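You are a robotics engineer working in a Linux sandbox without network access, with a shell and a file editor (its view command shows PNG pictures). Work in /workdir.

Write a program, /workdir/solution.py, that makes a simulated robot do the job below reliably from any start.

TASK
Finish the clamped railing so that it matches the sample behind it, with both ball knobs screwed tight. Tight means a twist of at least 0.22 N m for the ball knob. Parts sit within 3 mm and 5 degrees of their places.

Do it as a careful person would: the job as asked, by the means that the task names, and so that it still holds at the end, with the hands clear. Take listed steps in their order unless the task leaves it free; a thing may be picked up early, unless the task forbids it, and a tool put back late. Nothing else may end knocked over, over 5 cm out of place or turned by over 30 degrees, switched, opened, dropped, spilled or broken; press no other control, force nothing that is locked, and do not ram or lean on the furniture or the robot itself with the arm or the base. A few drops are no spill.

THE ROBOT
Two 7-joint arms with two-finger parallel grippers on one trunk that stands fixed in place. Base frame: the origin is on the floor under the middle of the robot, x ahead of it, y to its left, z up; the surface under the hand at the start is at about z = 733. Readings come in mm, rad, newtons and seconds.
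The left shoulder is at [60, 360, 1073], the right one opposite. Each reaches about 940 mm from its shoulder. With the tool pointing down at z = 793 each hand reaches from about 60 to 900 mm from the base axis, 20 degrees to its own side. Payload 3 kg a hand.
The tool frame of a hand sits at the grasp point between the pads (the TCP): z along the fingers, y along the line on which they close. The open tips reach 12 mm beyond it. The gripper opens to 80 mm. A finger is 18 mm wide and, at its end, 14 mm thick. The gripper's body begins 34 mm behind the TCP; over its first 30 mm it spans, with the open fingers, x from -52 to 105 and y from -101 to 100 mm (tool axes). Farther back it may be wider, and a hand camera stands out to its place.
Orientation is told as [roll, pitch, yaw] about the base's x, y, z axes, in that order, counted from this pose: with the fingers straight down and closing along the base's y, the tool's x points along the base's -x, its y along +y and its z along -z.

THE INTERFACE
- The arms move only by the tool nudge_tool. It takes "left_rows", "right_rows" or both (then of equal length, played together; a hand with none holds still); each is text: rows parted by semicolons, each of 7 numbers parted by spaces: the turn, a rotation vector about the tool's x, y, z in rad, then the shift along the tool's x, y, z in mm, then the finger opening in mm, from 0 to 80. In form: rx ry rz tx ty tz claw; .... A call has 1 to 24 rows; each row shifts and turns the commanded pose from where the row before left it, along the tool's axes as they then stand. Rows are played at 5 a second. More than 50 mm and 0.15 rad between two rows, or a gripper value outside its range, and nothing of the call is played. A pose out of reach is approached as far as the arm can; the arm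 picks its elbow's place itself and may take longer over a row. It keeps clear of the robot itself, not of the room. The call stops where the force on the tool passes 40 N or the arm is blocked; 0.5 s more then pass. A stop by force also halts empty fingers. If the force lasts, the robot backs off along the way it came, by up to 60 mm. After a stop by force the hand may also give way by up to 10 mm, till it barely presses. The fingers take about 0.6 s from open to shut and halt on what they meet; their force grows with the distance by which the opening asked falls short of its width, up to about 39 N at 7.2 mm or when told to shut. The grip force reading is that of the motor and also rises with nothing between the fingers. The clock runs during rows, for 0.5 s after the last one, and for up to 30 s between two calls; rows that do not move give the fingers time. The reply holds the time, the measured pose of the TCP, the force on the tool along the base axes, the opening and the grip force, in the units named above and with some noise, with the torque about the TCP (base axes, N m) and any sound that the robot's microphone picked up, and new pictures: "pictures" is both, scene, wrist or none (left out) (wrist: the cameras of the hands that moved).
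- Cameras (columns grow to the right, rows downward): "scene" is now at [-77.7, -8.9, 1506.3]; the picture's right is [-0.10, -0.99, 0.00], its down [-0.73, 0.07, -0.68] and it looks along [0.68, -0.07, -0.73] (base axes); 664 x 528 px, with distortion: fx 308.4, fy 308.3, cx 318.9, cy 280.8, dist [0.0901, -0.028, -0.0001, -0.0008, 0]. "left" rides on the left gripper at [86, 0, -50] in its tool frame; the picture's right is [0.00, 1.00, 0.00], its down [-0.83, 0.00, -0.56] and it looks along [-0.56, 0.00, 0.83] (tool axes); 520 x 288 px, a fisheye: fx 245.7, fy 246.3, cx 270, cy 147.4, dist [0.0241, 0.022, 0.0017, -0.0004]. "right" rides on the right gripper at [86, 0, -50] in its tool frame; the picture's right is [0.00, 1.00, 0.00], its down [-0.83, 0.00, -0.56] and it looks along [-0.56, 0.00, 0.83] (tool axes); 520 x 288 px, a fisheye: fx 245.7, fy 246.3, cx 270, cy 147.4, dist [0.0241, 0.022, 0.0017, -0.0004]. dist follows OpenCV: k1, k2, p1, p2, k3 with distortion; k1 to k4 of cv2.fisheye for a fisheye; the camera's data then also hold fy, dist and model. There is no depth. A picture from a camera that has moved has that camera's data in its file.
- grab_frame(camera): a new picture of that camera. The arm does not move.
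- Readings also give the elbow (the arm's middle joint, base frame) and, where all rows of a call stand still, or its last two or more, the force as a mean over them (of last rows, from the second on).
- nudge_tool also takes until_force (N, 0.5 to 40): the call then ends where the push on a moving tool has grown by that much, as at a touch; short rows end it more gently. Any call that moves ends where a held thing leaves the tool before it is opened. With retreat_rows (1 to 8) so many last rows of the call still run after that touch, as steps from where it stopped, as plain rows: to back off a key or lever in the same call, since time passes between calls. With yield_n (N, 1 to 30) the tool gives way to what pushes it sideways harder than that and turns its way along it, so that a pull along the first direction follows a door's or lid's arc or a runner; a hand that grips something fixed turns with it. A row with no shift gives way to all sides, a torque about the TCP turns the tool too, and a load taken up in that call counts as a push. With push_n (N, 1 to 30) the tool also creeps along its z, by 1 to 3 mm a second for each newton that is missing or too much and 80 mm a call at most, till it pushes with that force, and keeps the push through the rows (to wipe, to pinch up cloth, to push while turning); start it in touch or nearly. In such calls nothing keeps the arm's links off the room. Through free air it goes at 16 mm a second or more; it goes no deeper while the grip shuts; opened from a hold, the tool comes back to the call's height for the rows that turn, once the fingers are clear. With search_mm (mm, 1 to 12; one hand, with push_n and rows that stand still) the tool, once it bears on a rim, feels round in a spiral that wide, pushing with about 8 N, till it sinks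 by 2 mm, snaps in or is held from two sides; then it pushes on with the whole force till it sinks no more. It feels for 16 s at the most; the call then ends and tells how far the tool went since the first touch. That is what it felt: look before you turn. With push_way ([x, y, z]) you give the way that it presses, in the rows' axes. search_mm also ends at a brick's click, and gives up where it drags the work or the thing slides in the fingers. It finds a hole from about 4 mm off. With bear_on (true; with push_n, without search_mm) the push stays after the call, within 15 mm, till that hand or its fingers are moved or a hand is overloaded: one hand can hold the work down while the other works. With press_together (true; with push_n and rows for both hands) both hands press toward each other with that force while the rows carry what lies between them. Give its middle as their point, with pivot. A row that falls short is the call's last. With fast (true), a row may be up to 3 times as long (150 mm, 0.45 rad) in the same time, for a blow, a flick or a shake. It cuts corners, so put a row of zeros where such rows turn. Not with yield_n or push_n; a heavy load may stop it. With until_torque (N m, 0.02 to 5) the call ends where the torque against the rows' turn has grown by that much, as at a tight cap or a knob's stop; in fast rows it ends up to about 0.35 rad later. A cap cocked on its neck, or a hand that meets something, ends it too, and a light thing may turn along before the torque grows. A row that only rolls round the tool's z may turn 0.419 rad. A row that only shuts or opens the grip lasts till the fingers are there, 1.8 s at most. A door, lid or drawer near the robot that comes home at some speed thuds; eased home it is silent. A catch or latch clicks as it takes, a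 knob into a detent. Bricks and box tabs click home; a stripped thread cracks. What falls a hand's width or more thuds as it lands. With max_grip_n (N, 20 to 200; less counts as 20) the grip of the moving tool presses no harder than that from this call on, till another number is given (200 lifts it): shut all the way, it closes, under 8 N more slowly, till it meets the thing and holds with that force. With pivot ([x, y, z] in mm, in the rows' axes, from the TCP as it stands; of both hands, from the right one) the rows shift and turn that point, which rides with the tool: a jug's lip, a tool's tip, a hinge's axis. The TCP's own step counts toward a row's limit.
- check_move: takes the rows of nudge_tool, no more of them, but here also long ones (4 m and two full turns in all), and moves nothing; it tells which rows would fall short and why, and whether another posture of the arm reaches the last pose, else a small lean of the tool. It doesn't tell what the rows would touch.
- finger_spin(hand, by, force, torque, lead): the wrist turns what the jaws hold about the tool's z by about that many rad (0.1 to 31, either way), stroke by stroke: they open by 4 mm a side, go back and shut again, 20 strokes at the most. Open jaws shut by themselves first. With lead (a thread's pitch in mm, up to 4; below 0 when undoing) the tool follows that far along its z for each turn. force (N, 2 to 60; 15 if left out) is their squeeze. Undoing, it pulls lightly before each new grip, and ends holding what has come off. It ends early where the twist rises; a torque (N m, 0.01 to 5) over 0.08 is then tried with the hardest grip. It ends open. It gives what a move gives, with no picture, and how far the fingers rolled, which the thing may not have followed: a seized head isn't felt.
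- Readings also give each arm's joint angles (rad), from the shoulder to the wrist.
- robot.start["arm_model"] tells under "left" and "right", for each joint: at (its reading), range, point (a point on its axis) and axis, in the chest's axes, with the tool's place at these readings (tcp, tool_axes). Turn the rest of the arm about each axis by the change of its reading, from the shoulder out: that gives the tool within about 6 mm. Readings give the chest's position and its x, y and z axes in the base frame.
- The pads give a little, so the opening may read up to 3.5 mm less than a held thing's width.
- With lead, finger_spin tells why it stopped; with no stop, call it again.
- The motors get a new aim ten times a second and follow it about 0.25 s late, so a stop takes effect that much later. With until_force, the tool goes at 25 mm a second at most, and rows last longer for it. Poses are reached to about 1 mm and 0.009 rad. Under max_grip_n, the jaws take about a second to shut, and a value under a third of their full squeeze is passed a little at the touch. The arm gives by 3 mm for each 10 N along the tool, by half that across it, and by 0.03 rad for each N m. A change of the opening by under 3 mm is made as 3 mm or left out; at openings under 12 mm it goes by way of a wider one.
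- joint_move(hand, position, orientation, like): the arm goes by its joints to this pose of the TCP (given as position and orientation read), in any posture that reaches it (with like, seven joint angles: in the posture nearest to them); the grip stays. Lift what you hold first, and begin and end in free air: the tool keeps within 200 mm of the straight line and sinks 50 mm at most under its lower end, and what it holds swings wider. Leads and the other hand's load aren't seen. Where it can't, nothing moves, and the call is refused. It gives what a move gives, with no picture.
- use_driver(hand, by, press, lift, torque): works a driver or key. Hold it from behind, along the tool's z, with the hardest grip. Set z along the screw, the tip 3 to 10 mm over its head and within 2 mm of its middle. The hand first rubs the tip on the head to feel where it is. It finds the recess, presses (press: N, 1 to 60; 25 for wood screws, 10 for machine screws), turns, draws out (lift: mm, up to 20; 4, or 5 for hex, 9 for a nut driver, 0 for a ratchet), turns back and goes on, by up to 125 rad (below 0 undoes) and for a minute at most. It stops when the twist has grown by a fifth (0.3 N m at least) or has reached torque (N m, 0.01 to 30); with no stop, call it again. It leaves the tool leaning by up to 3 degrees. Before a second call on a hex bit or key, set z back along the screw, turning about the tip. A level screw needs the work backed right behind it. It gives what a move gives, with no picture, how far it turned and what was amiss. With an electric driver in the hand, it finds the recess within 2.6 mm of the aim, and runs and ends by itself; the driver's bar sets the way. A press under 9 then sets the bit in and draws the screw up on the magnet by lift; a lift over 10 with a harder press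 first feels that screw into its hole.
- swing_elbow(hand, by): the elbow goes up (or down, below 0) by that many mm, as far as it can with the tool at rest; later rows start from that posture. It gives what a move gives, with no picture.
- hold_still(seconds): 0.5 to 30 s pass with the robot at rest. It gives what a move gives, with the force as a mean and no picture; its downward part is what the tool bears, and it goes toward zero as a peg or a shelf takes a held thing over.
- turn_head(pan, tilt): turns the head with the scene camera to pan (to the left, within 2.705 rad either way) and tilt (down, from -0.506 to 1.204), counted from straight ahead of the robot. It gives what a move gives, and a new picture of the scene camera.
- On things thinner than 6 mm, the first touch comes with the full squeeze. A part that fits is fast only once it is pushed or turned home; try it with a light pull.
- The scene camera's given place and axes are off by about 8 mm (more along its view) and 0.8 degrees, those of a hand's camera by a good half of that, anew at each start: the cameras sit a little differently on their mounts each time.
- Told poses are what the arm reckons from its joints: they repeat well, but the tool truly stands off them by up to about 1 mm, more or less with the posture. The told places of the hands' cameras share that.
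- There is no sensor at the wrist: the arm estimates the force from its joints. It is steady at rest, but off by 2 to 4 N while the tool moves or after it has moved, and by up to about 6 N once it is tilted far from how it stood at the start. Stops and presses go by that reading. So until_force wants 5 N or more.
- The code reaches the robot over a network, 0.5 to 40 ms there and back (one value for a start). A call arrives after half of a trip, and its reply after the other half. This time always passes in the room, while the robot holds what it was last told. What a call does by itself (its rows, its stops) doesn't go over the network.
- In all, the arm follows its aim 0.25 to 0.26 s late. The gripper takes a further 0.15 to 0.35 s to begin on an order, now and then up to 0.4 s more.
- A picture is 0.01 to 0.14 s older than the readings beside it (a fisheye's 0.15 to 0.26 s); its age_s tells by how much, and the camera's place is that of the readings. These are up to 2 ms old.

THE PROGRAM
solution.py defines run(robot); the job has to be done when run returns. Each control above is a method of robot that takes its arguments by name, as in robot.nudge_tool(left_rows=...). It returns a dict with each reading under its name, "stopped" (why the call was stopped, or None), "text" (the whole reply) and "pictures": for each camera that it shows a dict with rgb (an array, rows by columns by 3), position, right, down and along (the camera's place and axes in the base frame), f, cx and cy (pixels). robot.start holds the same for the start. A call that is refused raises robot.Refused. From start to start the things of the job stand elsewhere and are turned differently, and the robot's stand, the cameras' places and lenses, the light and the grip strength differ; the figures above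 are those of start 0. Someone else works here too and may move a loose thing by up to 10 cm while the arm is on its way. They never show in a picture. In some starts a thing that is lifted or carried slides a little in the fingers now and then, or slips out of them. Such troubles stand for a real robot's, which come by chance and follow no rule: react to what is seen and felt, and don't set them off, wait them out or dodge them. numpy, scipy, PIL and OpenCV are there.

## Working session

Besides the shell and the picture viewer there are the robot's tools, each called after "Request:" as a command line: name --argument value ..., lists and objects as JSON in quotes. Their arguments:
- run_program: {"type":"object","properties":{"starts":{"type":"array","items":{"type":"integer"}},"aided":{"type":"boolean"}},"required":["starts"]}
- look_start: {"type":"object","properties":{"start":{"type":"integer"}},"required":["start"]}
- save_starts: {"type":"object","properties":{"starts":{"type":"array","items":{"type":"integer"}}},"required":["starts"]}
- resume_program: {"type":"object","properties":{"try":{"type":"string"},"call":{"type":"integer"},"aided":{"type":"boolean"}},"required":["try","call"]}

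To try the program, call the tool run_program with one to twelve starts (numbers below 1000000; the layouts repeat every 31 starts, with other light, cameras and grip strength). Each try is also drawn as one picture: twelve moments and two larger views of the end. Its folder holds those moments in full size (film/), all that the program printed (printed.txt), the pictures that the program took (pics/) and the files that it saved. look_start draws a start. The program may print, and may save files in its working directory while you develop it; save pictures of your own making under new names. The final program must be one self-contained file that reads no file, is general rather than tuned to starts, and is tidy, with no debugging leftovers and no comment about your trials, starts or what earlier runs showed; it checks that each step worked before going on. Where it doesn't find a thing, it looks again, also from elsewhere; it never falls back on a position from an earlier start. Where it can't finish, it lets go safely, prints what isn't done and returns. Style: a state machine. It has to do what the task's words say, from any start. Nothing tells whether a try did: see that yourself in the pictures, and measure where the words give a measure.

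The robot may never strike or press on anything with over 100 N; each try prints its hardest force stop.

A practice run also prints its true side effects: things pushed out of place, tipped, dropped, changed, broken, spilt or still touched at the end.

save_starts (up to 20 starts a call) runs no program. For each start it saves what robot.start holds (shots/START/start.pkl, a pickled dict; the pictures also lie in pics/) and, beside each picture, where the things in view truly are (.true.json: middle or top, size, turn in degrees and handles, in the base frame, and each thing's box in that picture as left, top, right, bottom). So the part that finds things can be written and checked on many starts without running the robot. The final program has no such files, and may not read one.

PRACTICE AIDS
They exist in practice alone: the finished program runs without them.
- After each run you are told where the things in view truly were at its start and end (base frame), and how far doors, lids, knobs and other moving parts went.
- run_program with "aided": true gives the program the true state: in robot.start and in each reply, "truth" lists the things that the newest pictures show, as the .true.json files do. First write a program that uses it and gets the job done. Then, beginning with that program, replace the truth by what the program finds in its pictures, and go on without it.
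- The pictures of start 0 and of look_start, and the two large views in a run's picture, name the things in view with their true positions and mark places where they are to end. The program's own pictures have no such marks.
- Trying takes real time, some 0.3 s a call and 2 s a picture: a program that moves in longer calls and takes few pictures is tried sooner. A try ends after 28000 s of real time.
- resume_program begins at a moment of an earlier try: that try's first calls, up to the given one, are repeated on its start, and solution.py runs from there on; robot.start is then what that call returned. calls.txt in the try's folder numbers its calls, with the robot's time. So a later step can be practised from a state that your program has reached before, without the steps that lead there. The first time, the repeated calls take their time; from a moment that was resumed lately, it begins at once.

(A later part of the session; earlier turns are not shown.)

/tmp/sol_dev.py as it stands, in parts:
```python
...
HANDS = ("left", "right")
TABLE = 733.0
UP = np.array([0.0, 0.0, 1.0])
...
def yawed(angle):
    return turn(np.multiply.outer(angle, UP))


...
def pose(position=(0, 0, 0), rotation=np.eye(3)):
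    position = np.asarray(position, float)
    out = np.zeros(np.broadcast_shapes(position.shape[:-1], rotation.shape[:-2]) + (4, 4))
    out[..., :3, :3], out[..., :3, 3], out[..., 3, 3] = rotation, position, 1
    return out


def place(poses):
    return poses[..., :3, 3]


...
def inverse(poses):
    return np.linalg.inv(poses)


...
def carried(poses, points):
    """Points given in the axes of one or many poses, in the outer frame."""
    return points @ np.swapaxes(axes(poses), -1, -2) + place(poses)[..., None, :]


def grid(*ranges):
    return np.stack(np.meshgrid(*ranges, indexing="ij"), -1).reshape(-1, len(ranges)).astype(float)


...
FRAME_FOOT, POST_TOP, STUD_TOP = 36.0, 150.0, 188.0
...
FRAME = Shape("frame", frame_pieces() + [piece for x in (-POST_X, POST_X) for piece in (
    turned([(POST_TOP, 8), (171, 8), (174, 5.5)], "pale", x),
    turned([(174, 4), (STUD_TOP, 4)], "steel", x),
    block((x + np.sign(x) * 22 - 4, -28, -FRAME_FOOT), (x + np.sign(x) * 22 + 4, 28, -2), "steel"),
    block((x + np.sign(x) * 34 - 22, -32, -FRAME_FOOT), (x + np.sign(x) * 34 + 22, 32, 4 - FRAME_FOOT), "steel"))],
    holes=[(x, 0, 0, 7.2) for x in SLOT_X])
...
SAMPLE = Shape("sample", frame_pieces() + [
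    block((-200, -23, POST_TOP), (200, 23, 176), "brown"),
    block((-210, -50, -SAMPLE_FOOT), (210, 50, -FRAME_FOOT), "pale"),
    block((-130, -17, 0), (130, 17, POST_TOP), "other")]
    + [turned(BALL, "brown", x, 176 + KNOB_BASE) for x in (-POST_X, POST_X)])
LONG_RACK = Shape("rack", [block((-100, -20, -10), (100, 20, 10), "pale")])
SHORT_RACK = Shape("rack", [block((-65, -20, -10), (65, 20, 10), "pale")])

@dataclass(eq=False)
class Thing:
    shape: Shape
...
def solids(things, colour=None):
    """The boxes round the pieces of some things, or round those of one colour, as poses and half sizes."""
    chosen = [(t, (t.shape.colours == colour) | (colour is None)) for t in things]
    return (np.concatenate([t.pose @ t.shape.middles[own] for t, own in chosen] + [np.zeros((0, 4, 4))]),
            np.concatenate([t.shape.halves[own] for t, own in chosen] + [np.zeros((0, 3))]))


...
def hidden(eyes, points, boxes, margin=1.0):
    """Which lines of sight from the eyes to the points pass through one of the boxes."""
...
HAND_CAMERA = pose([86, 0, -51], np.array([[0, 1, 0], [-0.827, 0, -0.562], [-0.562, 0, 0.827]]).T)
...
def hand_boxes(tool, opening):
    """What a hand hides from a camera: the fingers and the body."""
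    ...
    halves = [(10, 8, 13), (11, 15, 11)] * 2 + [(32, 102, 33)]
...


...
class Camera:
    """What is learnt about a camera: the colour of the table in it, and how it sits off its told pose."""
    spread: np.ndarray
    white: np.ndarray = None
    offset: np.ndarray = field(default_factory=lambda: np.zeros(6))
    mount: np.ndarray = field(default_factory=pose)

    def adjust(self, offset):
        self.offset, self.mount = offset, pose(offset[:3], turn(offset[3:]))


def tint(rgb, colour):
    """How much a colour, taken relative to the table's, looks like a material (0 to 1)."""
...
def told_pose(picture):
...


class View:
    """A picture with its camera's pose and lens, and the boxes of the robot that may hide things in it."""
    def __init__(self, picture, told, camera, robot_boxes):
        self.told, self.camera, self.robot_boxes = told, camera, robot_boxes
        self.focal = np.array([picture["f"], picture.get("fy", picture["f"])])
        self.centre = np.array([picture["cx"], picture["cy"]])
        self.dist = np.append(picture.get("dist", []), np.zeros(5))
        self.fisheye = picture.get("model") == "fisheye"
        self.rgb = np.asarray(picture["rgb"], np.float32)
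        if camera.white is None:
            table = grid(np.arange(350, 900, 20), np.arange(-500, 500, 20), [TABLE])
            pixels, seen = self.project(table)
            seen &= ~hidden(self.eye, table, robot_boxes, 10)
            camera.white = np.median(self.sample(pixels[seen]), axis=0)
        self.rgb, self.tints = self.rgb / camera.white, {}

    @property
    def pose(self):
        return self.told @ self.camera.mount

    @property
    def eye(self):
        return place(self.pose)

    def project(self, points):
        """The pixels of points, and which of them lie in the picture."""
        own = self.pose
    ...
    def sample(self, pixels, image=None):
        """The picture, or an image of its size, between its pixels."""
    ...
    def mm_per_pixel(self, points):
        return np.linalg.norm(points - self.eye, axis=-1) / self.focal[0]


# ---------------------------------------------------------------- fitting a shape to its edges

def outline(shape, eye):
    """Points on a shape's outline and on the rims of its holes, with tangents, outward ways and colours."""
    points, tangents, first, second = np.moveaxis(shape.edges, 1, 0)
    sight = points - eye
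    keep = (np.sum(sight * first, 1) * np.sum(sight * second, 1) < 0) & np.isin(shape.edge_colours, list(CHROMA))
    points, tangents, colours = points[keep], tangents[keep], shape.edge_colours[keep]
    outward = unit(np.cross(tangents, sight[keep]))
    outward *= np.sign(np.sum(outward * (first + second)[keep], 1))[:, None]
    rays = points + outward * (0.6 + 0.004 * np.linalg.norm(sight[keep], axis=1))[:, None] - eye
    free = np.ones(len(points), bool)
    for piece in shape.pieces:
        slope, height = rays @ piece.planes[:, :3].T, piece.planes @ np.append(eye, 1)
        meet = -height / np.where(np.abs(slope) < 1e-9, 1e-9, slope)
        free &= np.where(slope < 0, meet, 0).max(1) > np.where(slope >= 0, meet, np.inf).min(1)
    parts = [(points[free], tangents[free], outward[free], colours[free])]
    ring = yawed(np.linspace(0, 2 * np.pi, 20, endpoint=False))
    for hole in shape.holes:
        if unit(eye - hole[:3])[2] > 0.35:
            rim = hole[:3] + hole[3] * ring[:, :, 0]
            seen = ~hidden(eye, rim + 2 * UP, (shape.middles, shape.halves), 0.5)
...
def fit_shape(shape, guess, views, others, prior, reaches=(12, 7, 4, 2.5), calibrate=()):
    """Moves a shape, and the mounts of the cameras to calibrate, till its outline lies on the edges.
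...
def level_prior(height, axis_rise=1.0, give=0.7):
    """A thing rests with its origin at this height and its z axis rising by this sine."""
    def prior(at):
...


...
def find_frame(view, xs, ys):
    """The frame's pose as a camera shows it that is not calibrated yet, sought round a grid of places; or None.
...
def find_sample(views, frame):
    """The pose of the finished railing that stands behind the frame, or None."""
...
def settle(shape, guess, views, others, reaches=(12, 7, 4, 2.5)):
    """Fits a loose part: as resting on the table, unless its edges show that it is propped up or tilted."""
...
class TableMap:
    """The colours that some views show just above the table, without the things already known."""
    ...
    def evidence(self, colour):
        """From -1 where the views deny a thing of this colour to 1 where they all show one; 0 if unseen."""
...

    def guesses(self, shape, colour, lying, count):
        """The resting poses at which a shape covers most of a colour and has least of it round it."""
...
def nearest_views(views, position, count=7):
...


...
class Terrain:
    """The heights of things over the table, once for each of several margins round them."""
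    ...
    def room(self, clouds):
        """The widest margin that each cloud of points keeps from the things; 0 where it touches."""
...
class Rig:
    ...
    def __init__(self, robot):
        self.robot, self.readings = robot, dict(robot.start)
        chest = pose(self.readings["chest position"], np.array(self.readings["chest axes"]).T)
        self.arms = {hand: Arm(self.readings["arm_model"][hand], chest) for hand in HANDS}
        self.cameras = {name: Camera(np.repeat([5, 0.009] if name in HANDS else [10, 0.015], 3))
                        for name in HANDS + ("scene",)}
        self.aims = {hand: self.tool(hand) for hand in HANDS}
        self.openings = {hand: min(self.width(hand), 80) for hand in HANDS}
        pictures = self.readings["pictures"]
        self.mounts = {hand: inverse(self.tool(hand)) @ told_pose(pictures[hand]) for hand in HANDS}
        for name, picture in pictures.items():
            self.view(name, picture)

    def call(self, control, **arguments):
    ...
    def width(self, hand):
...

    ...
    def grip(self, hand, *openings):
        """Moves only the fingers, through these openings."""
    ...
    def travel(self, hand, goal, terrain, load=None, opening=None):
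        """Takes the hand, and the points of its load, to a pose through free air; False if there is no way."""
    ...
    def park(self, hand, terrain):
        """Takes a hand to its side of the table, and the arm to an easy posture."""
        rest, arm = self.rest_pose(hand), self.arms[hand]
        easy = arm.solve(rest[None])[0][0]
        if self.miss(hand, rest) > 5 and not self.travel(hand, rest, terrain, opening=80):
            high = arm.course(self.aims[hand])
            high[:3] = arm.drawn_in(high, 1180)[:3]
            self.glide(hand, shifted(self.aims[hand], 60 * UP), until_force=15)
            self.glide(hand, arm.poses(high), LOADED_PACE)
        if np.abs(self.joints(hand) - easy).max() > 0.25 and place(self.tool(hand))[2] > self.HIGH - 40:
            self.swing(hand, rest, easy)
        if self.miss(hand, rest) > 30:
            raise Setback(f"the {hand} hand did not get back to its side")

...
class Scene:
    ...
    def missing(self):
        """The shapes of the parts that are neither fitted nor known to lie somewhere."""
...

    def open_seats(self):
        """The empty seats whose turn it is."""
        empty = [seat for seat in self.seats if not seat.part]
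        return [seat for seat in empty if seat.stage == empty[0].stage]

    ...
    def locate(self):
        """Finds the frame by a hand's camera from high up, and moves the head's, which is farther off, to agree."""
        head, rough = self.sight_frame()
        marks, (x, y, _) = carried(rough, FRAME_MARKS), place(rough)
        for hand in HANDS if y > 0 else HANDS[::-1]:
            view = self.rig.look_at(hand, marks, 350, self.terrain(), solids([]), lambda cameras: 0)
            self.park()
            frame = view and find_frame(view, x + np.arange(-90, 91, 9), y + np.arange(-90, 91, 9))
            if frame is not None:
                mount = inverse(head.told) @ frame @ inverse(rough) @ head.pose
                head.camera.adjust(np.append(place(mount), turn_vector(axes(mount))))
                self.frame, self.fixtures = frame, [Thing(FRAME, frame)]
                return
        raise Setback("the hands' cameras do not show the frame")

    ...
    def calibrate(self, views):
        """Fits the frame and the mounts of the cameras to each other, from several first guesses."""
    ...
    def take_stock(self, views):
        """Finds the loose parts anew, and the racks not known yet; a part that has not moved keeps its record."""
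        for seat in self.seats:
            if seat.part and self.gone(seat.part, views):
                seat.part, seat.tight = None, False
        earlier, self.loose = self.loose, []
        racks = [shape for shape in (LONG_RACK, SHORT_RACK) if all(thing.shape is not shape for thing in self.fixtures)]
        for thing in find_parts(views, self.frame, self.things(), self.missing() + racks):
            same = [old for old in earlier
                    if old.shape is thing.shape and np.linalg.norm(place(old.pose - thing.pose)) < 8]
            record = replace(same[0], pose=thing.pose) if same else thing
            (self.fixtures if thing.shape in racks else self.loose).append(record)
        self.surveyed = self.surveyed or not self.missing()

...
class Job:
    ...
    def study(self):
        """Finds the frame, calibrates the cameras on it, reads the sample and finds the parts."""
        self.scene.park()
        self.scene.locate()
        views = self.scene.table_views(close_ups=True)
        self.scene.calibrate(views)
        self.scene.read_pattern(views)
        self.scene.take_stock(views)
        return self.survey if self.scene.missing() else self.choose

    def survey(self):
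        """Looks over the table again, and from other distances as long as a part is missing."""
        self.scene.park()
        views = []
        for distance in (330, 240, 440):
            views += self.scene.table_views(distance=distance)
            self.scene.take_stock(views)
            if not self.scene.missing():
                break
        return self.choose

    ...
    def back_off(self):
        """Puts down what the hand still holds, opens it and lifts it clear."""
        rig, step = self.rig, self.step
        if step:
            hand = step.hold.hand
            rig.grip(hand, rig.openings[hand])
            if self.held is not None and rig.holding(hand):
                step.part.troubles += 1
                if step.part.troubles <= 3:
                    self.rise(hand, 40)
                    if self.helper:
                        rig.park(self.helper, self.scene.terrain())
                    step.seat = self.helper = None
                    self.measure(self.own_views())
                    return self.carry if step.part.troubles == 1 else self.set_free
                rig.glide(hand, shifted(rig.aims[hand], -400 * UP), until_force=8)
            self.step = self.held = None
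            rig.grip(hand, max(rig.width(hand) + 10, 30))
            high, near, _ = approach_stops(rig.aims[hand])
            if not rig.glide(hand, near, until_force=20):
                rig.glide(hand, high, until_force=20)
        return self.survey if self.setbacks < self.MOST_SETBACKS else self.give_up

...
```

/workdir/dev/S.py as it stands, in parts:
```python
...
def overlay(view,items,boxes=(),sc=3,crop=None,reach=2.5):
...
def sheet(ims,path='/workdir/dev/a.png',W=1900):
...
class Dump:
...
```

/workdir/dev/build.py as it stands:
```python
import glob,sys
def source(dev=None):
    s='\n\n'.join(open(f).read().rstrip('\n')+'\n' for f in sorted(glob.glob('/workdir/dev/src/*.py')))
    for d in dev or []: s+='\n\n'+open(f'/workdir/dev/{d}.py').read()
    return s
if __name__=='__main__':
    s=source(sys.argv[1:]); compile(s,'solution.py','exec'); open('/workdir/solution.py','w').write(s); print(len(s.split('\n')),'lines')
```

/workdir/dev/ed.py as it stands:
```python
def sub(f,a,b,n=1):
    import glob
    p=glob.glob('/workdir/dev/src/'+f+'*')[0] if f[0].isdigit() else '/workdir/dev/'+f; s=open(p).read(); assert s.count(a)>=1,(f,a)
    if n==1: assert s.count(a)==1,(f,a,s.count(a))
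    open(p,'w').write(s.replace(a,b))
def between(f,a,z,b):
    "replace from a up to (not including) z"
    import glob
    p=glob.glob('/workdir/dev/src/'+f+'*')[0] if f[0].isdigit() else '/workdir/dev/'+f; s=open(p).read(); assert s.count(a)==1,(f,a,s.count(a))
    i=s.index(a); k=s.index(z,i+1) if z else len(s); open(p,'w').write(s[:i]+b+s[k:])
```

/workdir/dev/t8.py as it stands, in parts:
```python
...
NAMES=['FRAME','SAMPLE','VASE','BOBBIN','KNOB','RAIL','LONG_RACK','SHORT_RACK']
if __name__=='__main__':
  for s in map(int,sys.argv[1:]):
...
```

View /workdir/dev/a.png

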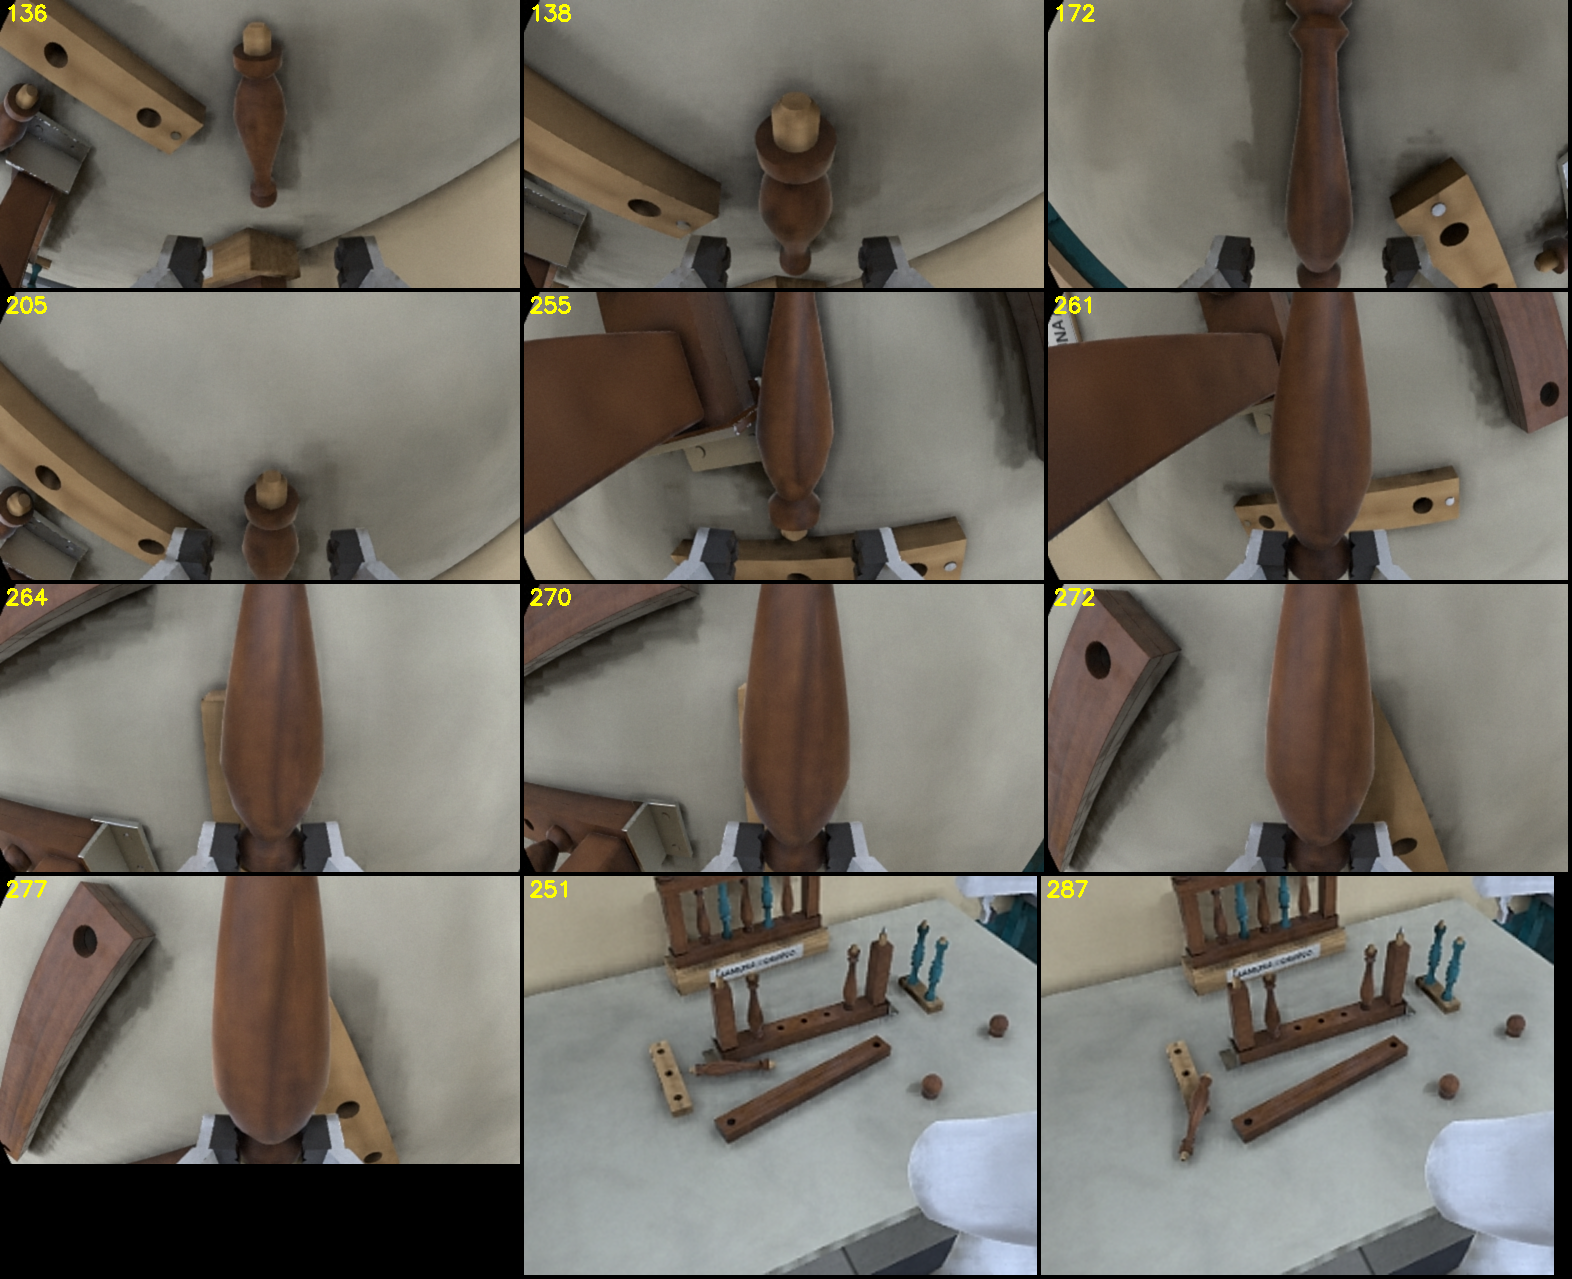

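```bash
cd /workdir/dev; export OMP_NUM_THREADS=1 OPENBLAS_NUM_THREADS=1; cat > t83.py <<'EOF'
from S import *
def pic(f):
    p=json.load(open(f[:-3]+'json')); p['rgb']=cv2.imread(f)[...,::-1].copy(); return p
def replay(run,x0,y0):
    cams={n:Camera(np.repeat([5,0.009] if n in HANDS else [10,0.015],3)) for n in HANDS+('scene',)}
    fs=sorted(glob.glob(f'../runs/{run}/pics/*.png')); views=[]; scenes=0
    for f in fs:
        n=f[:-4].split('_')[-1]; p=pic(f); t=told_pose(p)
        v=View(p,t,cams[n],hand_boxes(t@inverse(HAND_CAMERA),80) if n!='scene' else solids([])); v.name=f[-13:]
        if '/000_' in f: continue
        scenes+=n=='scene'
        if scenes==3: break
        if scenes==2: views.append(v)
    F=pose([x0,y0,TABLE+FRAME_FOOT],yawed(np.pi/2))
    fit=fit_shape(FRAME,F,views,[],level_prior(TABLE+FRAME_FOOT,give=0.5),(22,16,12,8,6,4,2.5,2),list(cams.values()))
    return views,fit.pose,fit.support
if __name__=='__main__':
    views,F,s=replay('035_start1075',690,-400); print(len(views),place(F),s,[v.camera.white for v in (views[0],views[1],views[-1])])
    known=[Thing(FRAME,F)]; S_=find_sample(views,F); known.append(Thing(SAMPLE,S_))
    table=TableMap(views,place(F),known)
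    for g in table.guesses(LONG_RACK,'pale',False,3):
        f=settle(LONG_RACK,g,nearest_views(views,place(g)),known); print(place(g),np.degrees(np.arctan2(g[1,0],g[0,0])),'->',place(f.pose),f.support,f.count)
    cv2.imwrite('b.png',cv2.resize(((table.evidence('pale')[::-1,::-1]+1)*127).astype(np.uint8),None,fx=2,fy=2))
    R=pose([690,-90,743],yawed(0)); nv=nearest_views(views,place(R)); f=settle(LONG_RACK,R,nv,known); print('true',place(f.pose),f.support,f.count)
    ims=[]
    for v in nv:
        ims.append(overlay(v,[(LONG_RACK,R)],known,sc=3,crop=15))
        px,ok=v.project(carried(R,grid([-80,-40,40,80],[-12,12],[10]))); rgb=v.sample(px[ok]); L=np.log(rgb+.02)
        print(v.name,ok.sum(),'red',np.median(L[:,0]-L[:,1]).round(2),'yellow',np.median(L[:,1]-L[:,2]).round(2),'tint',tint(rgb,'pale').mean().round(2))
    sheet([i for i in ims if i.size],W=1600)
EOF
python3 t83.py
```

```text
15 [ 688.54 -399.98  770.01] 0.7806925498426023 [array([138.12, 137.18, 134.37], dtype=float32), array([119.24, 106.18,  92.24], dtype=float32), array([151.66, 148.54, 138.75], dtype=float32)]
[ 700.54 -525.98  743.  ] 88.0 -> [ 703.24 -524.44  742.69] 0.3028169014084507 43
[ 703.54 -432.98  743.  ] 88.0 -> [ 704.82 -444.01  742.93] 0.12173913043478261 14
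[ 964.54 -501.98  743.  ] 96.00000000000001 -> [ 964.54 -501.98  743.  ] 0.0 0
true [691.91 -89.26 744.09] 0.3384615384615385 132
/025_left.png 6 red 0.07 yellow 0.17 tint 0.19
/020_left.png 0 red nan yellow nan tint nan
/028_left.png 8 red 0.07 yellow 0.17 tint 0.24
040_right.png 8 red 0.14 yellow 0.2 tint 0.4
/016_left.png 8 red 0.07 yellow 0.14 tint 0.11
036_right.png 8 red 0.16 yellow 0.23 tint 0.89
042_right.png 8 red 0.17 yellow 0.21 tint 0.65
numpy/_core/fromnumeric.py:3860: RuntimeWarning: Mean of empty slice.
  return _methods._mean(a, axis=axis, dtype=dtype,
numpy/_core/_methods.py:144: RuntimeWarning: invalid value encountered in divide
  ret = ret.dtype.type(ret / rcount)
/workdir/dev/t83.py:29: RuntimeWarning: Mean of empty slice.
  print(v.name,ok.sum(),'red',np.median(L[:,0]-L[:,1]).round(2),'yellow',np.median(L[:,1]-L[:,2]).round(2),'tint',tint(rgb,'pale').mean().round(2))
```

View /workdir/dev/a.png

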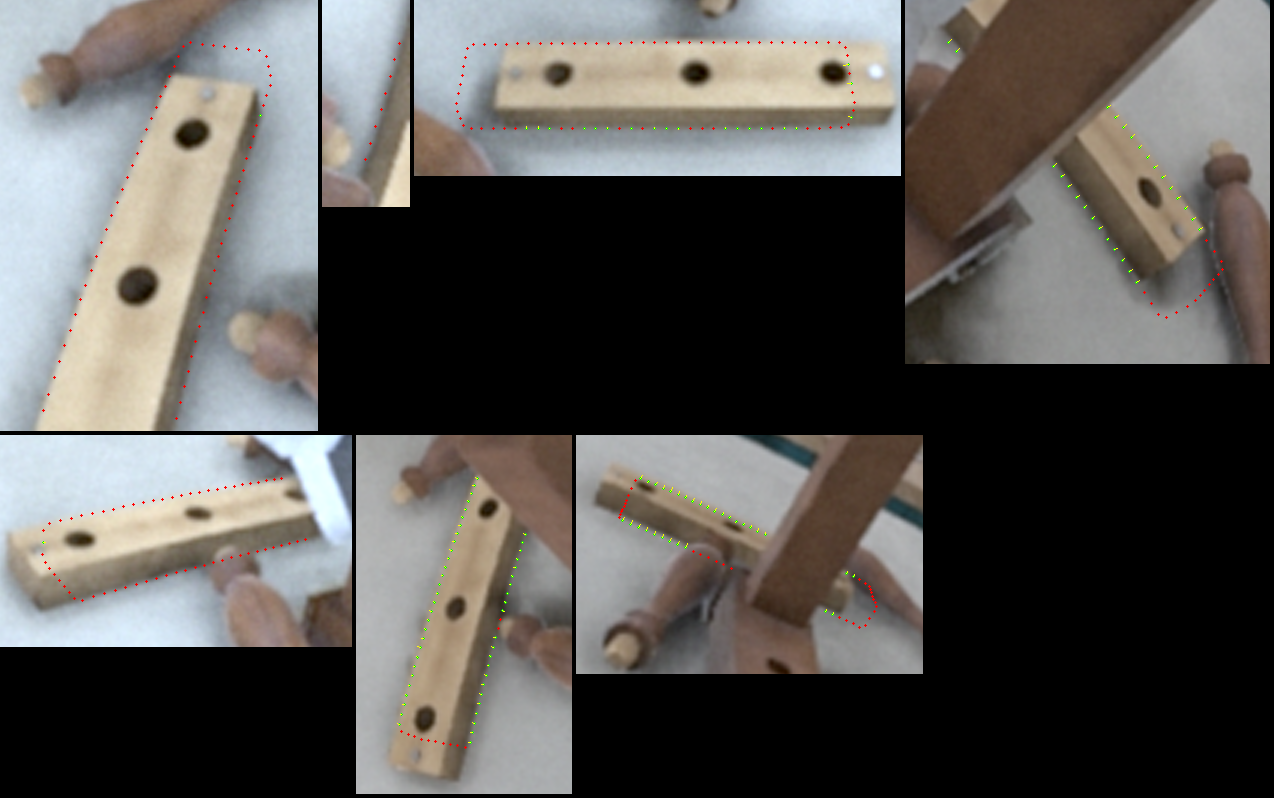

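```bash
cd /workdir/dev; export OMP_NUM_THREADS=1 OPENBLAS_NUM_THREADS=1; grep -n -A22 "class Dump" S.py; cat t71.py; cat > t84.py <<'EOF'
from S import *
for f in sorted(glob.glob('../runs/0[23]*/dump.pkl')):
    if int(f[8:11])<28: continue
    d=pickle.load(open(f,'rb')); st=d['states']
    if len(st)<2: print(f[8:-9],'study only',end='; '); continue
    names=[n for n,_ in st[1][3]]
    if names.count('LONG_RACK')+names.count('SHORT_RACK')<2: print('\n',f[8:-9],st[1][0],[n for n in names if 'RACK' in n],[n for n,_ in st[-1][3] if 'RACK' in n])
EOF
python3 t84.py; ls ../runs | tail -100 | tr '\n' ' '
```

```text
75:class Dump:
76-    def __init__(s,run):
77-        f=sorted(glob.glob(f'/workdir/runs/*{run}/dump.pkl'))[-1]; s.d=pickle.load(open(f,'rb')); s.cams={}
78-        for n,(w,o) in s.d['cams'].items(): c=s.cams[n]=Camera(np.ones(6),w); c.adjust(o)
79-    def view(s,k):
80-        n,p,png,told,b=s.d['views'][k]; return View(dict(p,rgb=cv2.imdecode(png,1)),told,s.cams[n],b)
81-    def fit(s,k):
82-        n,g,p,vs,b=s.d['fits'][k]; b=things_of(b); return getattr(sol_dev,n),g,p,[s.view(i) for i in vs],b
83-    def show(s,*ks,sc=1.8,crop=None,guess=False):
84-        ims=[]
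85-        for k in ks:
86-            sh,g,p,vs,b=s.fit(k); ims+=[overlay(v,[(sh,g if guess else p)],b,sc=sc,crop=crop) for v in vs]
87-        sheet(ims)
88-    def job(s,k):
89-        n,c,F,fx,lo,se,r=s.d['states'][k]; j=Job(type('R',(),{'start':s.d['start']})); j.rig.readings.update(r); j.rig.aims={h:j.rig.tool(h) for h in HANDS}
90-        sc=j.scene; sc.frame=F; sc.surveyed=True; sc.fixtures=with_sample([Thing(getattr(sol_dev,n),p) for n,p in fx]); sc.loose=[Thing(getattr(sol_dev,n),p,l) for n,p,l in lo]
91-        sc.seats=railing_seats([(VASE,True),(BOBBIN,True)]*2+[(VASE,True)])
92-        for seat,(f,t) in zip(sc.seats,se): seat.part=Thing(seat.shape,F@seat.local) if f else None; seat.tight=t
93-        return j
94-def offline_job(s):
95-    j=Job(type('R',(),{'start':start(s)})); th=found(s); sc=j.scene; sc.frame=th[0].pose; sc.surveyed=True
96-    sc.fixtures=[t for t in th if t.shape in(FRAME,SAMPLE,LONG_RACK,SHORT_RACK)]; sc.loose=[t for t in th if t not in sc.fixtures]; sc.fixtures=with_sample(sc.fixtures)
97-    sc.seats=railing_seats([(VASE,True),(BOBBIN,True)]*2+[(VASE,True)]); return j
from S import *
# check study-only dumps against the layouts
for f in sorted(glob.glob(f'/workdir/runs/{sys.argv[1]}_start*/dump.pkl')):
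    s=int(f.split('start')[1].split('/')[0]); d=pickle.load(open(f,'rb')); F,parts,fixed=truth(s%31)
    st=next((x for x in d['states'] if x[0]=='choose'),None)
    log=open(f.replace('dump.pkl','log.txt')).read()
    if st is None: print(s,'NO CHOOSE'); continue
    n,c,Fr,fx,lo,se,r=st; ref=found(s%31); out=[]
    for nm,p,*_ in [x for x in fx if x[0] in('SAMPLE','LONG_RACK','SHORT_RACK')]+lo:
        sh=getattr(sol_dev,nm); e=min((min(apart(sh,p@q,t.pose) for q in [pose(),*([pose(rotation=yawed(np.pi))] if not sh.round else [pose(rotation=turn([np.pi,0,0]))] if sh is BOBBIN else [])]) for t in ref if t.shape is sh),default=999)
        out.append(f'{nm[:2]}{e:.0f}' if e>3.5 else '.')
    sup=[l.split('sup ')[1][:4] for l in log.splitlines() if 'calibrate' in l]
    print(s,s%31,'t%.0f'%r['time_s'],'F',place(Fr-F).round(1),'sup',min(sup),max(sup),len(lo),len(fx),' '.join(out),'SETBACK' if 'SETBACK' in log else '','SURVEY' if 'SURVEY' in log else '')

 028_start1012 study [] []

 028_start1020 study [] []

 028_start994 study [] []

 030_start2028 study [] ['LONG_RACK', 'SHORT_RACK']
025_start23 025_start25 025_start27 025_start29 025_start8 026_start1 026_start12 026_start13 026_start16 026_start19 026_start20 026_start24 026_start25 026_start27 026_start28 026_start30 026_start8 027_start12 027_start25 027_start27 027_start31 027_start32 027_start34 027_start35 027_start50 027_start56 027_start58 027_start87 027_start89 028_start1000 028_start1005 028_start1012 028_start1013 028_start1017 028_start1019 028_start1020 028_start994 029_start2015 029_start2016 029_start2017 029_start2018 029_start2019 029_start2020 029_start2021 029_start2022 029_start2023 029_start2024 029_start2025 030_start2026 030_start2027 030_start2028 030_start2029 030_start2030 030_start2031 030_start2032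 030_start2033 030_start2034 030_start2035 031_start2036 031_start2037 031_start2038 031_start2039 031_start2040 031_start2041 031_start2042 031_start2043 031_start2044 031_start2045 032_start1025 032_start1026 032_start1027 032_start1028 032_start1029 032_start1030 032_start1043 032_start1051 033_start1054 033_start1055 033_start1063 033_start1064 033_start1065 033_start1066 033_start1068 033_start1069 034_start1070 034_start1071 034_start1072 034_start1073 034_start1076 034_start1077 034_start1078 034_start1080 035_start1067 035_start1074 035_start1075 035_start1079 035_start1081 035_start1082 035_start1083 035_start1084 
```

```bash
cd /workdir/dev; export OMP_NUM_THREADS=1 OPENBLAS_NUM_THREADS=1; cat > fix2.py <<'EOF'
from ed import *
sub('03','    white: np.ndarray = None\n','    white: np.ndarray = field(default_factory=lambda: np.ones(3, np.float32))\n')
sub('03','''@dataclass
class Camera:''','''@dataclass(eq=False)
class Camera:''')
between('03','        self.rgb = np.asarray(picture["rgb"], np.float32)\n','\n    @property\n    def pose','''        self.rgb, self.tints = np.asarray(picture["rgb"], np.float32) / camera.white, {}
''')
sub('03','''        return np.linalg.norm(points - self.eye, axis=-1) / self.focal[0]

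''','''        return np.linalg.norm(points - self.eye, axis=-1) / self.focal[0]

    def colours_at(self, points):
        """The colours of those of some points that lie in the picture and are not behind the robot."""
        pixels, seen = self.project(points)
        return self.sample(pixels[seen & ~hidden(self.eye, points, self.robot_boxes, 10)])


def balance(views, frame=None):
    """Takes as each camera's white what its views show of the table: round the frame, once that has been sighted."""
    if frame is None:
        table = grid(np.arange(350, 900, 20), np.arange(-500, 500, 20), [TABLE])
    else:
        table = carried(frame, grid(np.arange(-400, 401, 20), np.arange(-120, 281, 20), [-FRAME_FOOT]))
    for camera in {view.camera for view in views}:
        own = [view for view in views if view.camera is camera]
        colours = np.concatenate([view.colours_at(table) for view in own])
        if len(colours) > 20:
            cast = np.median(colours, axis=0)
            camera.white = camera.white * cast
            for view in own:
                view.rgb, view.tints = view.rgb / cast, {}

''')
sub('07','''        for name, picture in pictures.items():
            self.view(name, picture)
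''','''        balance([self.view(name, picture) for name, picture in pictures.items()])
''')
sub('07','not self.travel(hand, rest, terrain, opening=80):','not self.travel(hand, rest, terrain):')
sub('07','''"""Takes a hand to its side of the table, and the arm to an easy posture."""''','''"""Takes a hand to its side of the table, with the fingers as they are, and the arm to an easy posture."""''')
sub('08','''            frame = view and find_frame(view, x + np.arange(-90, 91, 9), y + np.arange(-90, 91, 9))
''','''            if view is None:
                continue
            balance([view], rough)
            frame = find_frame(view, x + np.arange(-90, 91, 9), y + np.arange(-90, 91, 9))
''')
sub('08','''    def open_seats(self):''','''    def missing_racks(self):
        return [shape for shape in (LONG_RACK, SHORT_RACK) if all(thing.shape is not shape for thing in self.fixtures)]

    def all_found(self):
        return not self.missing() and not self.missing_racks()

    def open_seats(self):''')
sub('08','''        earlier, self.loose = self.loose, []
        racks = [shape for shape in (LONG_RACK, SHORT_RACK) if all(thing.shape is not shape for thing in self.fixtures)]
''','''        earlier, self.loose, racks = self.loose, [], self.missing_racks()
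''')
sub('10','''        self.scene.calibrate(views)
''','''        balance(views, self.scene.frame)
        self.scene.calibrate(views)
''')
sub('10','return self.survey if self.scene.missing() else self.choose','return self.choose if self.scene.all_found() else self.survey')
sub('10','''as long as a part is missing."""''','''as long as something is missing."""''')
sub('10','''            if not self.scene.missing():
                break''','''            if self.scene.all_found():
                break''')
sub('10','''            rig.grip(hand, max(rig.width(hand) + 10, 30))
''','''            if rig.width(hand) > 2:
                rig.grip(hand, max(rig.width(hand) + 10, 30))
''')
sub('10','"""Puts down what the hand still holds, opens it and lifts it clear."""','"""Puts down what the hand still holds, opens it unless it is shut on nothing, and lifts it clear."""')
EOF
python3 fix2.py; cat > t85.py <<'EOF'
from S import *
# old white against new white on the study views of each dump
for f in sorted(glob.glob('../runs/0[23]*/dump.pkl')):
    if int(f[8:11])<29: continue
    D=Dump(f[8:-9]); k=max(i for i,x in enumerate(D.d['fits']) if x[0]=='FRAME' and len(x[3])>8); F=D.d['fits'][k][2]
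    views=[D.view(i) for i in D.d['fits'][k][3]]; old={n:c.white.copy() for n,c in D.cams.items()}
    balance(views,F); out=[]
    for n,c in D.cams.items():
        L=np.log(c.white/old[n]); out.append(f'{n[0]} {L[1]:+.2f} r{L[0]-L[1]:+.3f} y{L[1]-L[2]:+.3f}'+('*' if max(abs(L[0]-L[1]),abs(L[1]-L[2]))>.03 else ' '))
    print(f[8:-9],int(f[8:-9].split('start')[1])%31,' | '.join(out))
EOF
python3 t85.py
```

```text
029_start2015 0 l -0.29 r+0.047 y+0.027* | r -0.09 r-0.008 y+0.004  | s +0.04 r+0.003 y-0.007 
029_start2016 1 l -0.33 r+0.012 y+0.017  | r -0.16 r+0.012 y+0.010  | s +0.05 r+0.019 y-0.001 
029_start2017 2 l -0.04 r+0.020 y+0.031* | r -0.12 r+0.011 y+0.039* | s -0.18 r+0.035 y+0.015*
029_start2018 3 l -0.08 r+0.015 y+0.015  | r -0.17 r+0.009 y+0.013  | s -0.04 r+0.020 y-0.001 
029_start2019 4 l -0.17 r-0.004 y+0.014  | r -0.03 r-0.008 y-0.008  | s -0.08 r+0.005 y-0.003 
029_start2020 5 l -0.20 r+0.031 y+0.051* | r -0.36 r+0.069 y+0.042* | s -0.19 r+0.038 y+0.015*
029_start2021 6 l -0.20 r+0.017 y+0.015  | r -0.07 r+0.003 y+0.005  | s +0.13 r+0.001 y-0.004 
029_start2022 7 l -0.10 r-0.002 y+0.014  | r -0.12 r+0.010 y+0.020  | s +0.10 r+0.015 y-0.007 
029_start2023 8 l -0.52 r+0.099 y+0.051* | r -0.12 r+0.035 y+0.016* | s -0.16 r+0.046 y+0.022*
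029_start2024 9 l -0.31 r+0.016 y+0.033* | r -0.10 r+0.031 y+0.038* | s -0.05 r+0.020 y+0.004 
029_start2025 10 l -0.23 r+0.023 y+0.035* | r -0.14 r+0.038 y+0.014* | s +0.06 r+0.019 y-0.005 
030_start2026 11 l -0.17 r+0.010 y+0.012  | r -0.17 r+0.020 y+0.009  | s -0.11 r+0.006 y+0.009 
030_start2027 12 l -0.21 r+0.050 y+0.030* | r -0.34 r+0.036 y+0.030* | s -0.05 r+0.010 y+0.010 
030_start2028 13 l -0.24 r+0.040 y+0.046* | r -0.13 r+0.012 y+0.018  | s +0.06 r-0.005 y+0.000 
030_start2029 14 l -0.15 r+0.054 y+0.062* | r -0.12 r+0.017 y+0.013  | s -0.01 r+0.015 y+0.006 
030_start2030 15 l -0.33 r+0.056 y+0.046* | r -0.01 r+0.006 y+0.019  | s -0.03 r+0.010 y-0.001 
030_start2031 16 l -0.55 r+0.076 y+0.068* | r -0.61 r+0.166 y+0.038* | s -0.20 r+0.013 y+0.013 
030_start2032 17 l -0.22 r+0.028 y+0.019  | r +0.02 r-0.002 y-0.011  | s +0.13 r+0.005 y+0.006 
030_start2033 18 l -0.07 r+0.007 y+0.015  | r -0.02 r-0.006 y+0.015  | s +0.15 r+0.012 y-0.015 
030_start2034 19 l -0.18 r+0.035 y+0.038* | r -0.08 r+0.003 y+0.005  | s -0.06 r+0.021 y-0.005 
030_start2035 20 l -0.32 r+0.074 y+0.068* | r -0.08 r+0.000 y+0.012  | s +0.09 r+0.020 y+0.002 
031_start2036 21 l -0.20 r+0.016 y+0.060* | r -0.18 r+0.015 y-0.009  | s -0.02 r+0.009 y+0.007 
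031_start2037 22 l -0.08 r+0.030 y+0.008* | r -0.01 r-0.000 y+0.018  | s -0.02 r+0.019 y-0.002 
031_start2038 23 l -0.15 r+0.015 y+0.016  | r -0.03 r+0.006 y+0.007  | s +0.09 r+0.003 y-0.008 
031_start2039 24 l -0.26 r+0.137 y-0.015* | r -0.27 r+0.021 y+0.017  | s -0.04 r+0.016 y-0.001 
031_start2040 25 l -0.51 r+0.091 y+0.066* | r -0.28 r+0.072 y+0.011* | s -0.10 r+0.044 y+0.011*
031_start2041 26 l -0.17 r+0.020 y+0.029  | r -0.08 r+0.014 y+0.005  | s -0.08 r+0.016 y-0.001 
031_start2042 27 l -0.30 r+0.068 y+0.081* | r -0.17 r+0.105 y+0.011* | s +0.07 r+0.011 y+0.004 
031_start2043 28 l -0.21 r+0.021 y+0.012  | r -0.13 r+0.007 y+0.005  | s +0.06 r+0.006 y+0.003 
031_start2044 29 l -0.28 r+0.020 y+0.036* | r -0.13 r-0.003 y+0.007  | s +0.10 r-0.003 y-0.008 
031_start2045 30 l -0.18 r+0.022 y+0.047* | r -0.16 r+0.026 y+0.021  | s +0.18 r-0.004 y-0.009 
032_start1025 2 l -0.23 r+0.010 y+0.033* | r -0.43 r+0.030 y+0.046* | s -0.22 r+0.029 y+0.014 
032_start1026 3 l -0.25 r+0.035 y+0.035* | r -0.20 r+0.007 y+0.008  | s -0.11 r+0.029 y-0.004 
032_start1027 4 l -0.17 r+0.012 y+0.019  | r -0.13 r+0.020 y+0.024  | s -0.11 r+0.011 y+0.004 
032_start1028 5 l -0.22 r+0.030 y+0.056* | r -0.34 r+0.060 y+0.036* | s -0.19 r+0.026 y+0.009 
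032_start1029 6 l -0.08 r+0.006 y+0.008  | r -0.10 r-0.002 y+0.007  | s +0.01 r+0.006 y+0.009 
032_start1030 7 l -0.19 r+0.021 y+0.016  | r -0.10 r+0.005 y+0.011  | s -0.03 r+0.017 y+0.004 
032_start1043 20 l -0.30 r+0.097 y+0.044* | r -0.08 r+0.014 y+0.008  | s -0.05 r+0.024 y+0.007 
032_start1051 28 l -0.21 r+0.023 y+0.017  | r -0.15 r+0.012 y+0.007  | s +0.18 r+0.003 y-0.001 
033_start1054 0 l -0.17 r+0.029 y+0.043* | r -0.15 r+0.006 y+0.012  | s -0.09 r+0.031 y-0.005*
033_start1055 1 l -0.07 r+0.013 y-0.009  | r -0.25 r+0.020 y+0.018  | s -0.14 r+0.022 y+0.001 
033_start1063 9 l -0.22 r+0.028 y+0.003  | r -0.08 r+0.031 y+0.018* | s -0.13 r+0.015 y-0.002 
033_start1064 10 l -0.21 r+0.043 y+0.035* | r -0.10 r+0.024 y+0.018  | s -0.12 r+0.015 y+0.008 
033_start1065 11 l -0.19 r+0.009 y+0.010  | r -0.17 r+0.025 y+0.010  | s -0.10 r+0.004 y-0.002 
033_start1066 12 l -0.33 r+0.060 y+0.056* | r -0.07 r+0.034 y+0.001* | s +0.00 r+0.027 y+0.003 
033_start1068 14 l -0.24 r+0.040 y+0.034* | r -0.21 r+0.008 y+0.017  | s -0.11 r+0.025 y-0.001 
033_start1069 15 l -0.17 r+0.024 y+0.045* | r +0.12 r-0.004 y-0.009  | s +0.00 r+0.011 y-0.005 
034_start1070 16 l -0.38 r+0.078 y+0.026* | r -0.41 r+0.098 y+0.057* | s -0.08 r+0.015 y+0.008 
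034_start1071 17 l -0.06 r+0.011 y+0.057* | r -0.06 r+0.004 y+0.016  | s +0.16 r+0.015 y+0.005 
034_start1072 18 l -0.18 r+0.026 y+0.007  | r +0.06 r-0.007 y-0.006  | s +0.06 r+0.010 y-0.008 
034_start1073 19 l -0.09 r+0.026 y+0.011  | r -0.02 r+0.010 y+0.004  | s +0.14 r+0.012 y-0.003 
034_start1076 22 l -0.17 r+0.016 y+0.017  | r -0.05 r-0.005 y+0.003  | s +0.01 r+0.024 y+0.002 
034_start1077 23 l -0.14 r+0.008 y+0.006  | r -0.01 r+0.003 y-0.002  | s -0.08 r+0.003 y-0.003 
034_start1078 24 l -0.40 r+0.107 y+0.076* | r -0.17 r+0.035 y+0.036* | s -0.11 r+0.035 y+0.003*
034_start1080 26 l -0.20 r+0.027 y+0.015  | r -0.11 r+0.016 y+0.005  | s -0.09 r+0.016 y-0.002 
```

```bash
cd /workdir/dev; export OMP_NUM_THREADS=1 OPENBLAS_NUM_THREADS=1; cat > t86.py <<'EOF'
from S import *
def chroma(c): L=np.log(c); return np.array([L[1],L[0]-L[1],L[1]-L[2]])
def est(c,lo,hi):
    o=np.argsort(c[:,2]); return np.median(c[o[int(lo*len(c)):int(hi*len(c))]],axis=0)
R={}
for f in sorted(glob.glob('../runs/0[23]*/dump.pkl')):
    if int(f[8:11])<29: continue
    D=Dump(f[8:-9]); k=max(i for i,x in enumerate(D.d['fits']) if x[0]=='FRAME' and len(x[3])>8); F=D.d['fits'][k][2]
    idx=D.d['fits'][k][3]; views=[D.view(i) for i in idx]; st=next(s for s in D.d['states'] if s[0]=='choose')
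    th=[Thing(getattr(sol_dev,x[0]),x[1]) for x in st[3]+st[4]]; T=Terrain(th); B=solids(th)
    table=carried(F,grid(np.arange(-400,401,20),np.arange(-120,281,20),[-FRAME_FOOT])); free=table[T.room((table+3*UP)[:,None]+[0,0,36])>=0]
    d=np.linalg.norm(np.maximum(np.abs(carried(inverse(B[0]),table))-B[1][:,None],0),axis=-1).min(0); free=table[d>25]
    for n,cam in D.cams.items():
        own=[v for v in views if v.camera is cam]
        ref=chroma(np.median(np.concatenate([v.colours_at(free[~hidden(v.eye,free+UP,B,5)]) for v in own]),axis=0))
        c=np.concatenate([v.colours_at(table) for v in own]); kind='hand' if n!='scene' else n
        R.setdefault((kind,'old'),[]).append(-ref)
        for lo,hi in ((0,1),(.5,1),(.5,.9),(.6,.9),(.7,.95)): R.setdefault((kind,lo,hi),[]).append(chroma(est(c,lo,hi))-ref)
    for i in range(3,idx[0]):
        v=D.view(i)
        if v.fisheye:
            own=[w for w in views if w.camera is v.camera]
            ref=chroma(np.median(np.concatenate([w.colours_at(free[~hidden(w.eye,free+UP,B,5)]) for w in own]),axis=0))
            for lo,hi in ((0,1),(.5,1),(.6,.9)): R.setdefault(('first',lo,hi),[]).append(chroma(est(v.colours_at(table),lo,hi))-ref)
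np.set_printoptions(precision=3)
for k,v in sorted(R.items(),key=str): v=np.array(v); print(k,len(v),'mean',v.mean(0),'sd',v.std(0),'min',v.min(0),'max',v.max(0))
EOF
python3 t86.py
```

```text
('first', 0, 1) 70 mean [-0.293  0.057  0.052] sd [0.167 0.06  0.038] min [-0.907 -0.     0.004] max [-0.021  0.337  0.219]
('first', 0.5, 1) 70 mean [-0.046  0.006  0.004] sd [0.079 0.009 0.008] min [-0.289 -0.006 -0.011] max [0.113 0.032 0.027]
('first', 0.6, 0.9) 70 mean [-0.046  0.004  0.004] sd [0.079 0.006 0.008] min [-0.291 -0.006 -0.01 ] max [0.113 0.026 0.027]
('hand', 'old') 110 mean [-0.105  0.018  0.014] sd [0.088 0.009 0.011] min [-0.329 -0.003 -0.006] max [0.141 0.041 0.064]
('hand', 0, 1) 110 mean [-0.285  0.046  0.036] sd [0.088 0.03  0.018] min [-0.557  0.01   0.003] max [-0.121  0.172  0.082]
('hand', 0.5, 0.9) 110 mean [-0.066  0.006  0.005] sd [0.034 0.006 0.006] min [-0.181 -0.001 -0.004] max [-0.002  0.029  0.029]
('hand', 0.5, 1) 110 mean [-0.025  0.004  0.002] sd [0.026 0.005 0.004] min [-0.122 -0.003 -0.005] max [0.028 0.022 0.024]
('hand', 0.6, 0.9) 110 mean [-0.025  0.002  0.002] sd [0.026 0.003 0.004] min [-0.122 -0.003 -0.006] max [0.028 0.012 0.024]
('hand', 0.7, 0.95) 110 mean [ 0.032 -0.001 -0.002] sd [0.016 0.002 0.003] min [-0.007 -0.006 -0.012] max [0.081 0.004 0.005]
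('scene', 'old') 55 mean [-0.175  0.013  0.013] sd [0.094 0.007 0.007] min [-0.395 -0.003 -0.002] max [0.006 0.034 0.028]
('scene', 0, 1) 55 mean [-0.2    0.029  0.015] sd [0.031 0.009 0.006] min [-0.262  0.012  0.005] max [-0.133  0.049  0.03 ]
('scene', 0.5, 0.9) 55 mean [-0.039  0.002  0.   ] sd [0.013 0.003 0.003] min [-0.072 -0.004 -0.006] max [-0.019  0.009  0.008]
('scene', 0.5, 1) 55 mean [-0.01 -0.    0.  ] sd [0.007 0.002 0.003] min [-0.029 -0.005 -0.007] max [-0.     0.007  0.006]
('scene', 0.6, 0.9) 55 mean [-0.01 -0.    0.  ] sd [0.007 0.002 0.003] min [-0.03  -0.005 -0.006] max [-0.     0.006  0.006]
('scene', 0.7, 0.95) 55 mean [ 0.021 -0.     0.   ] sd [0.007 0.002 0.002] min [ 0.009 -0.005 -0.003] max [0.042 0.004 0.005]
```

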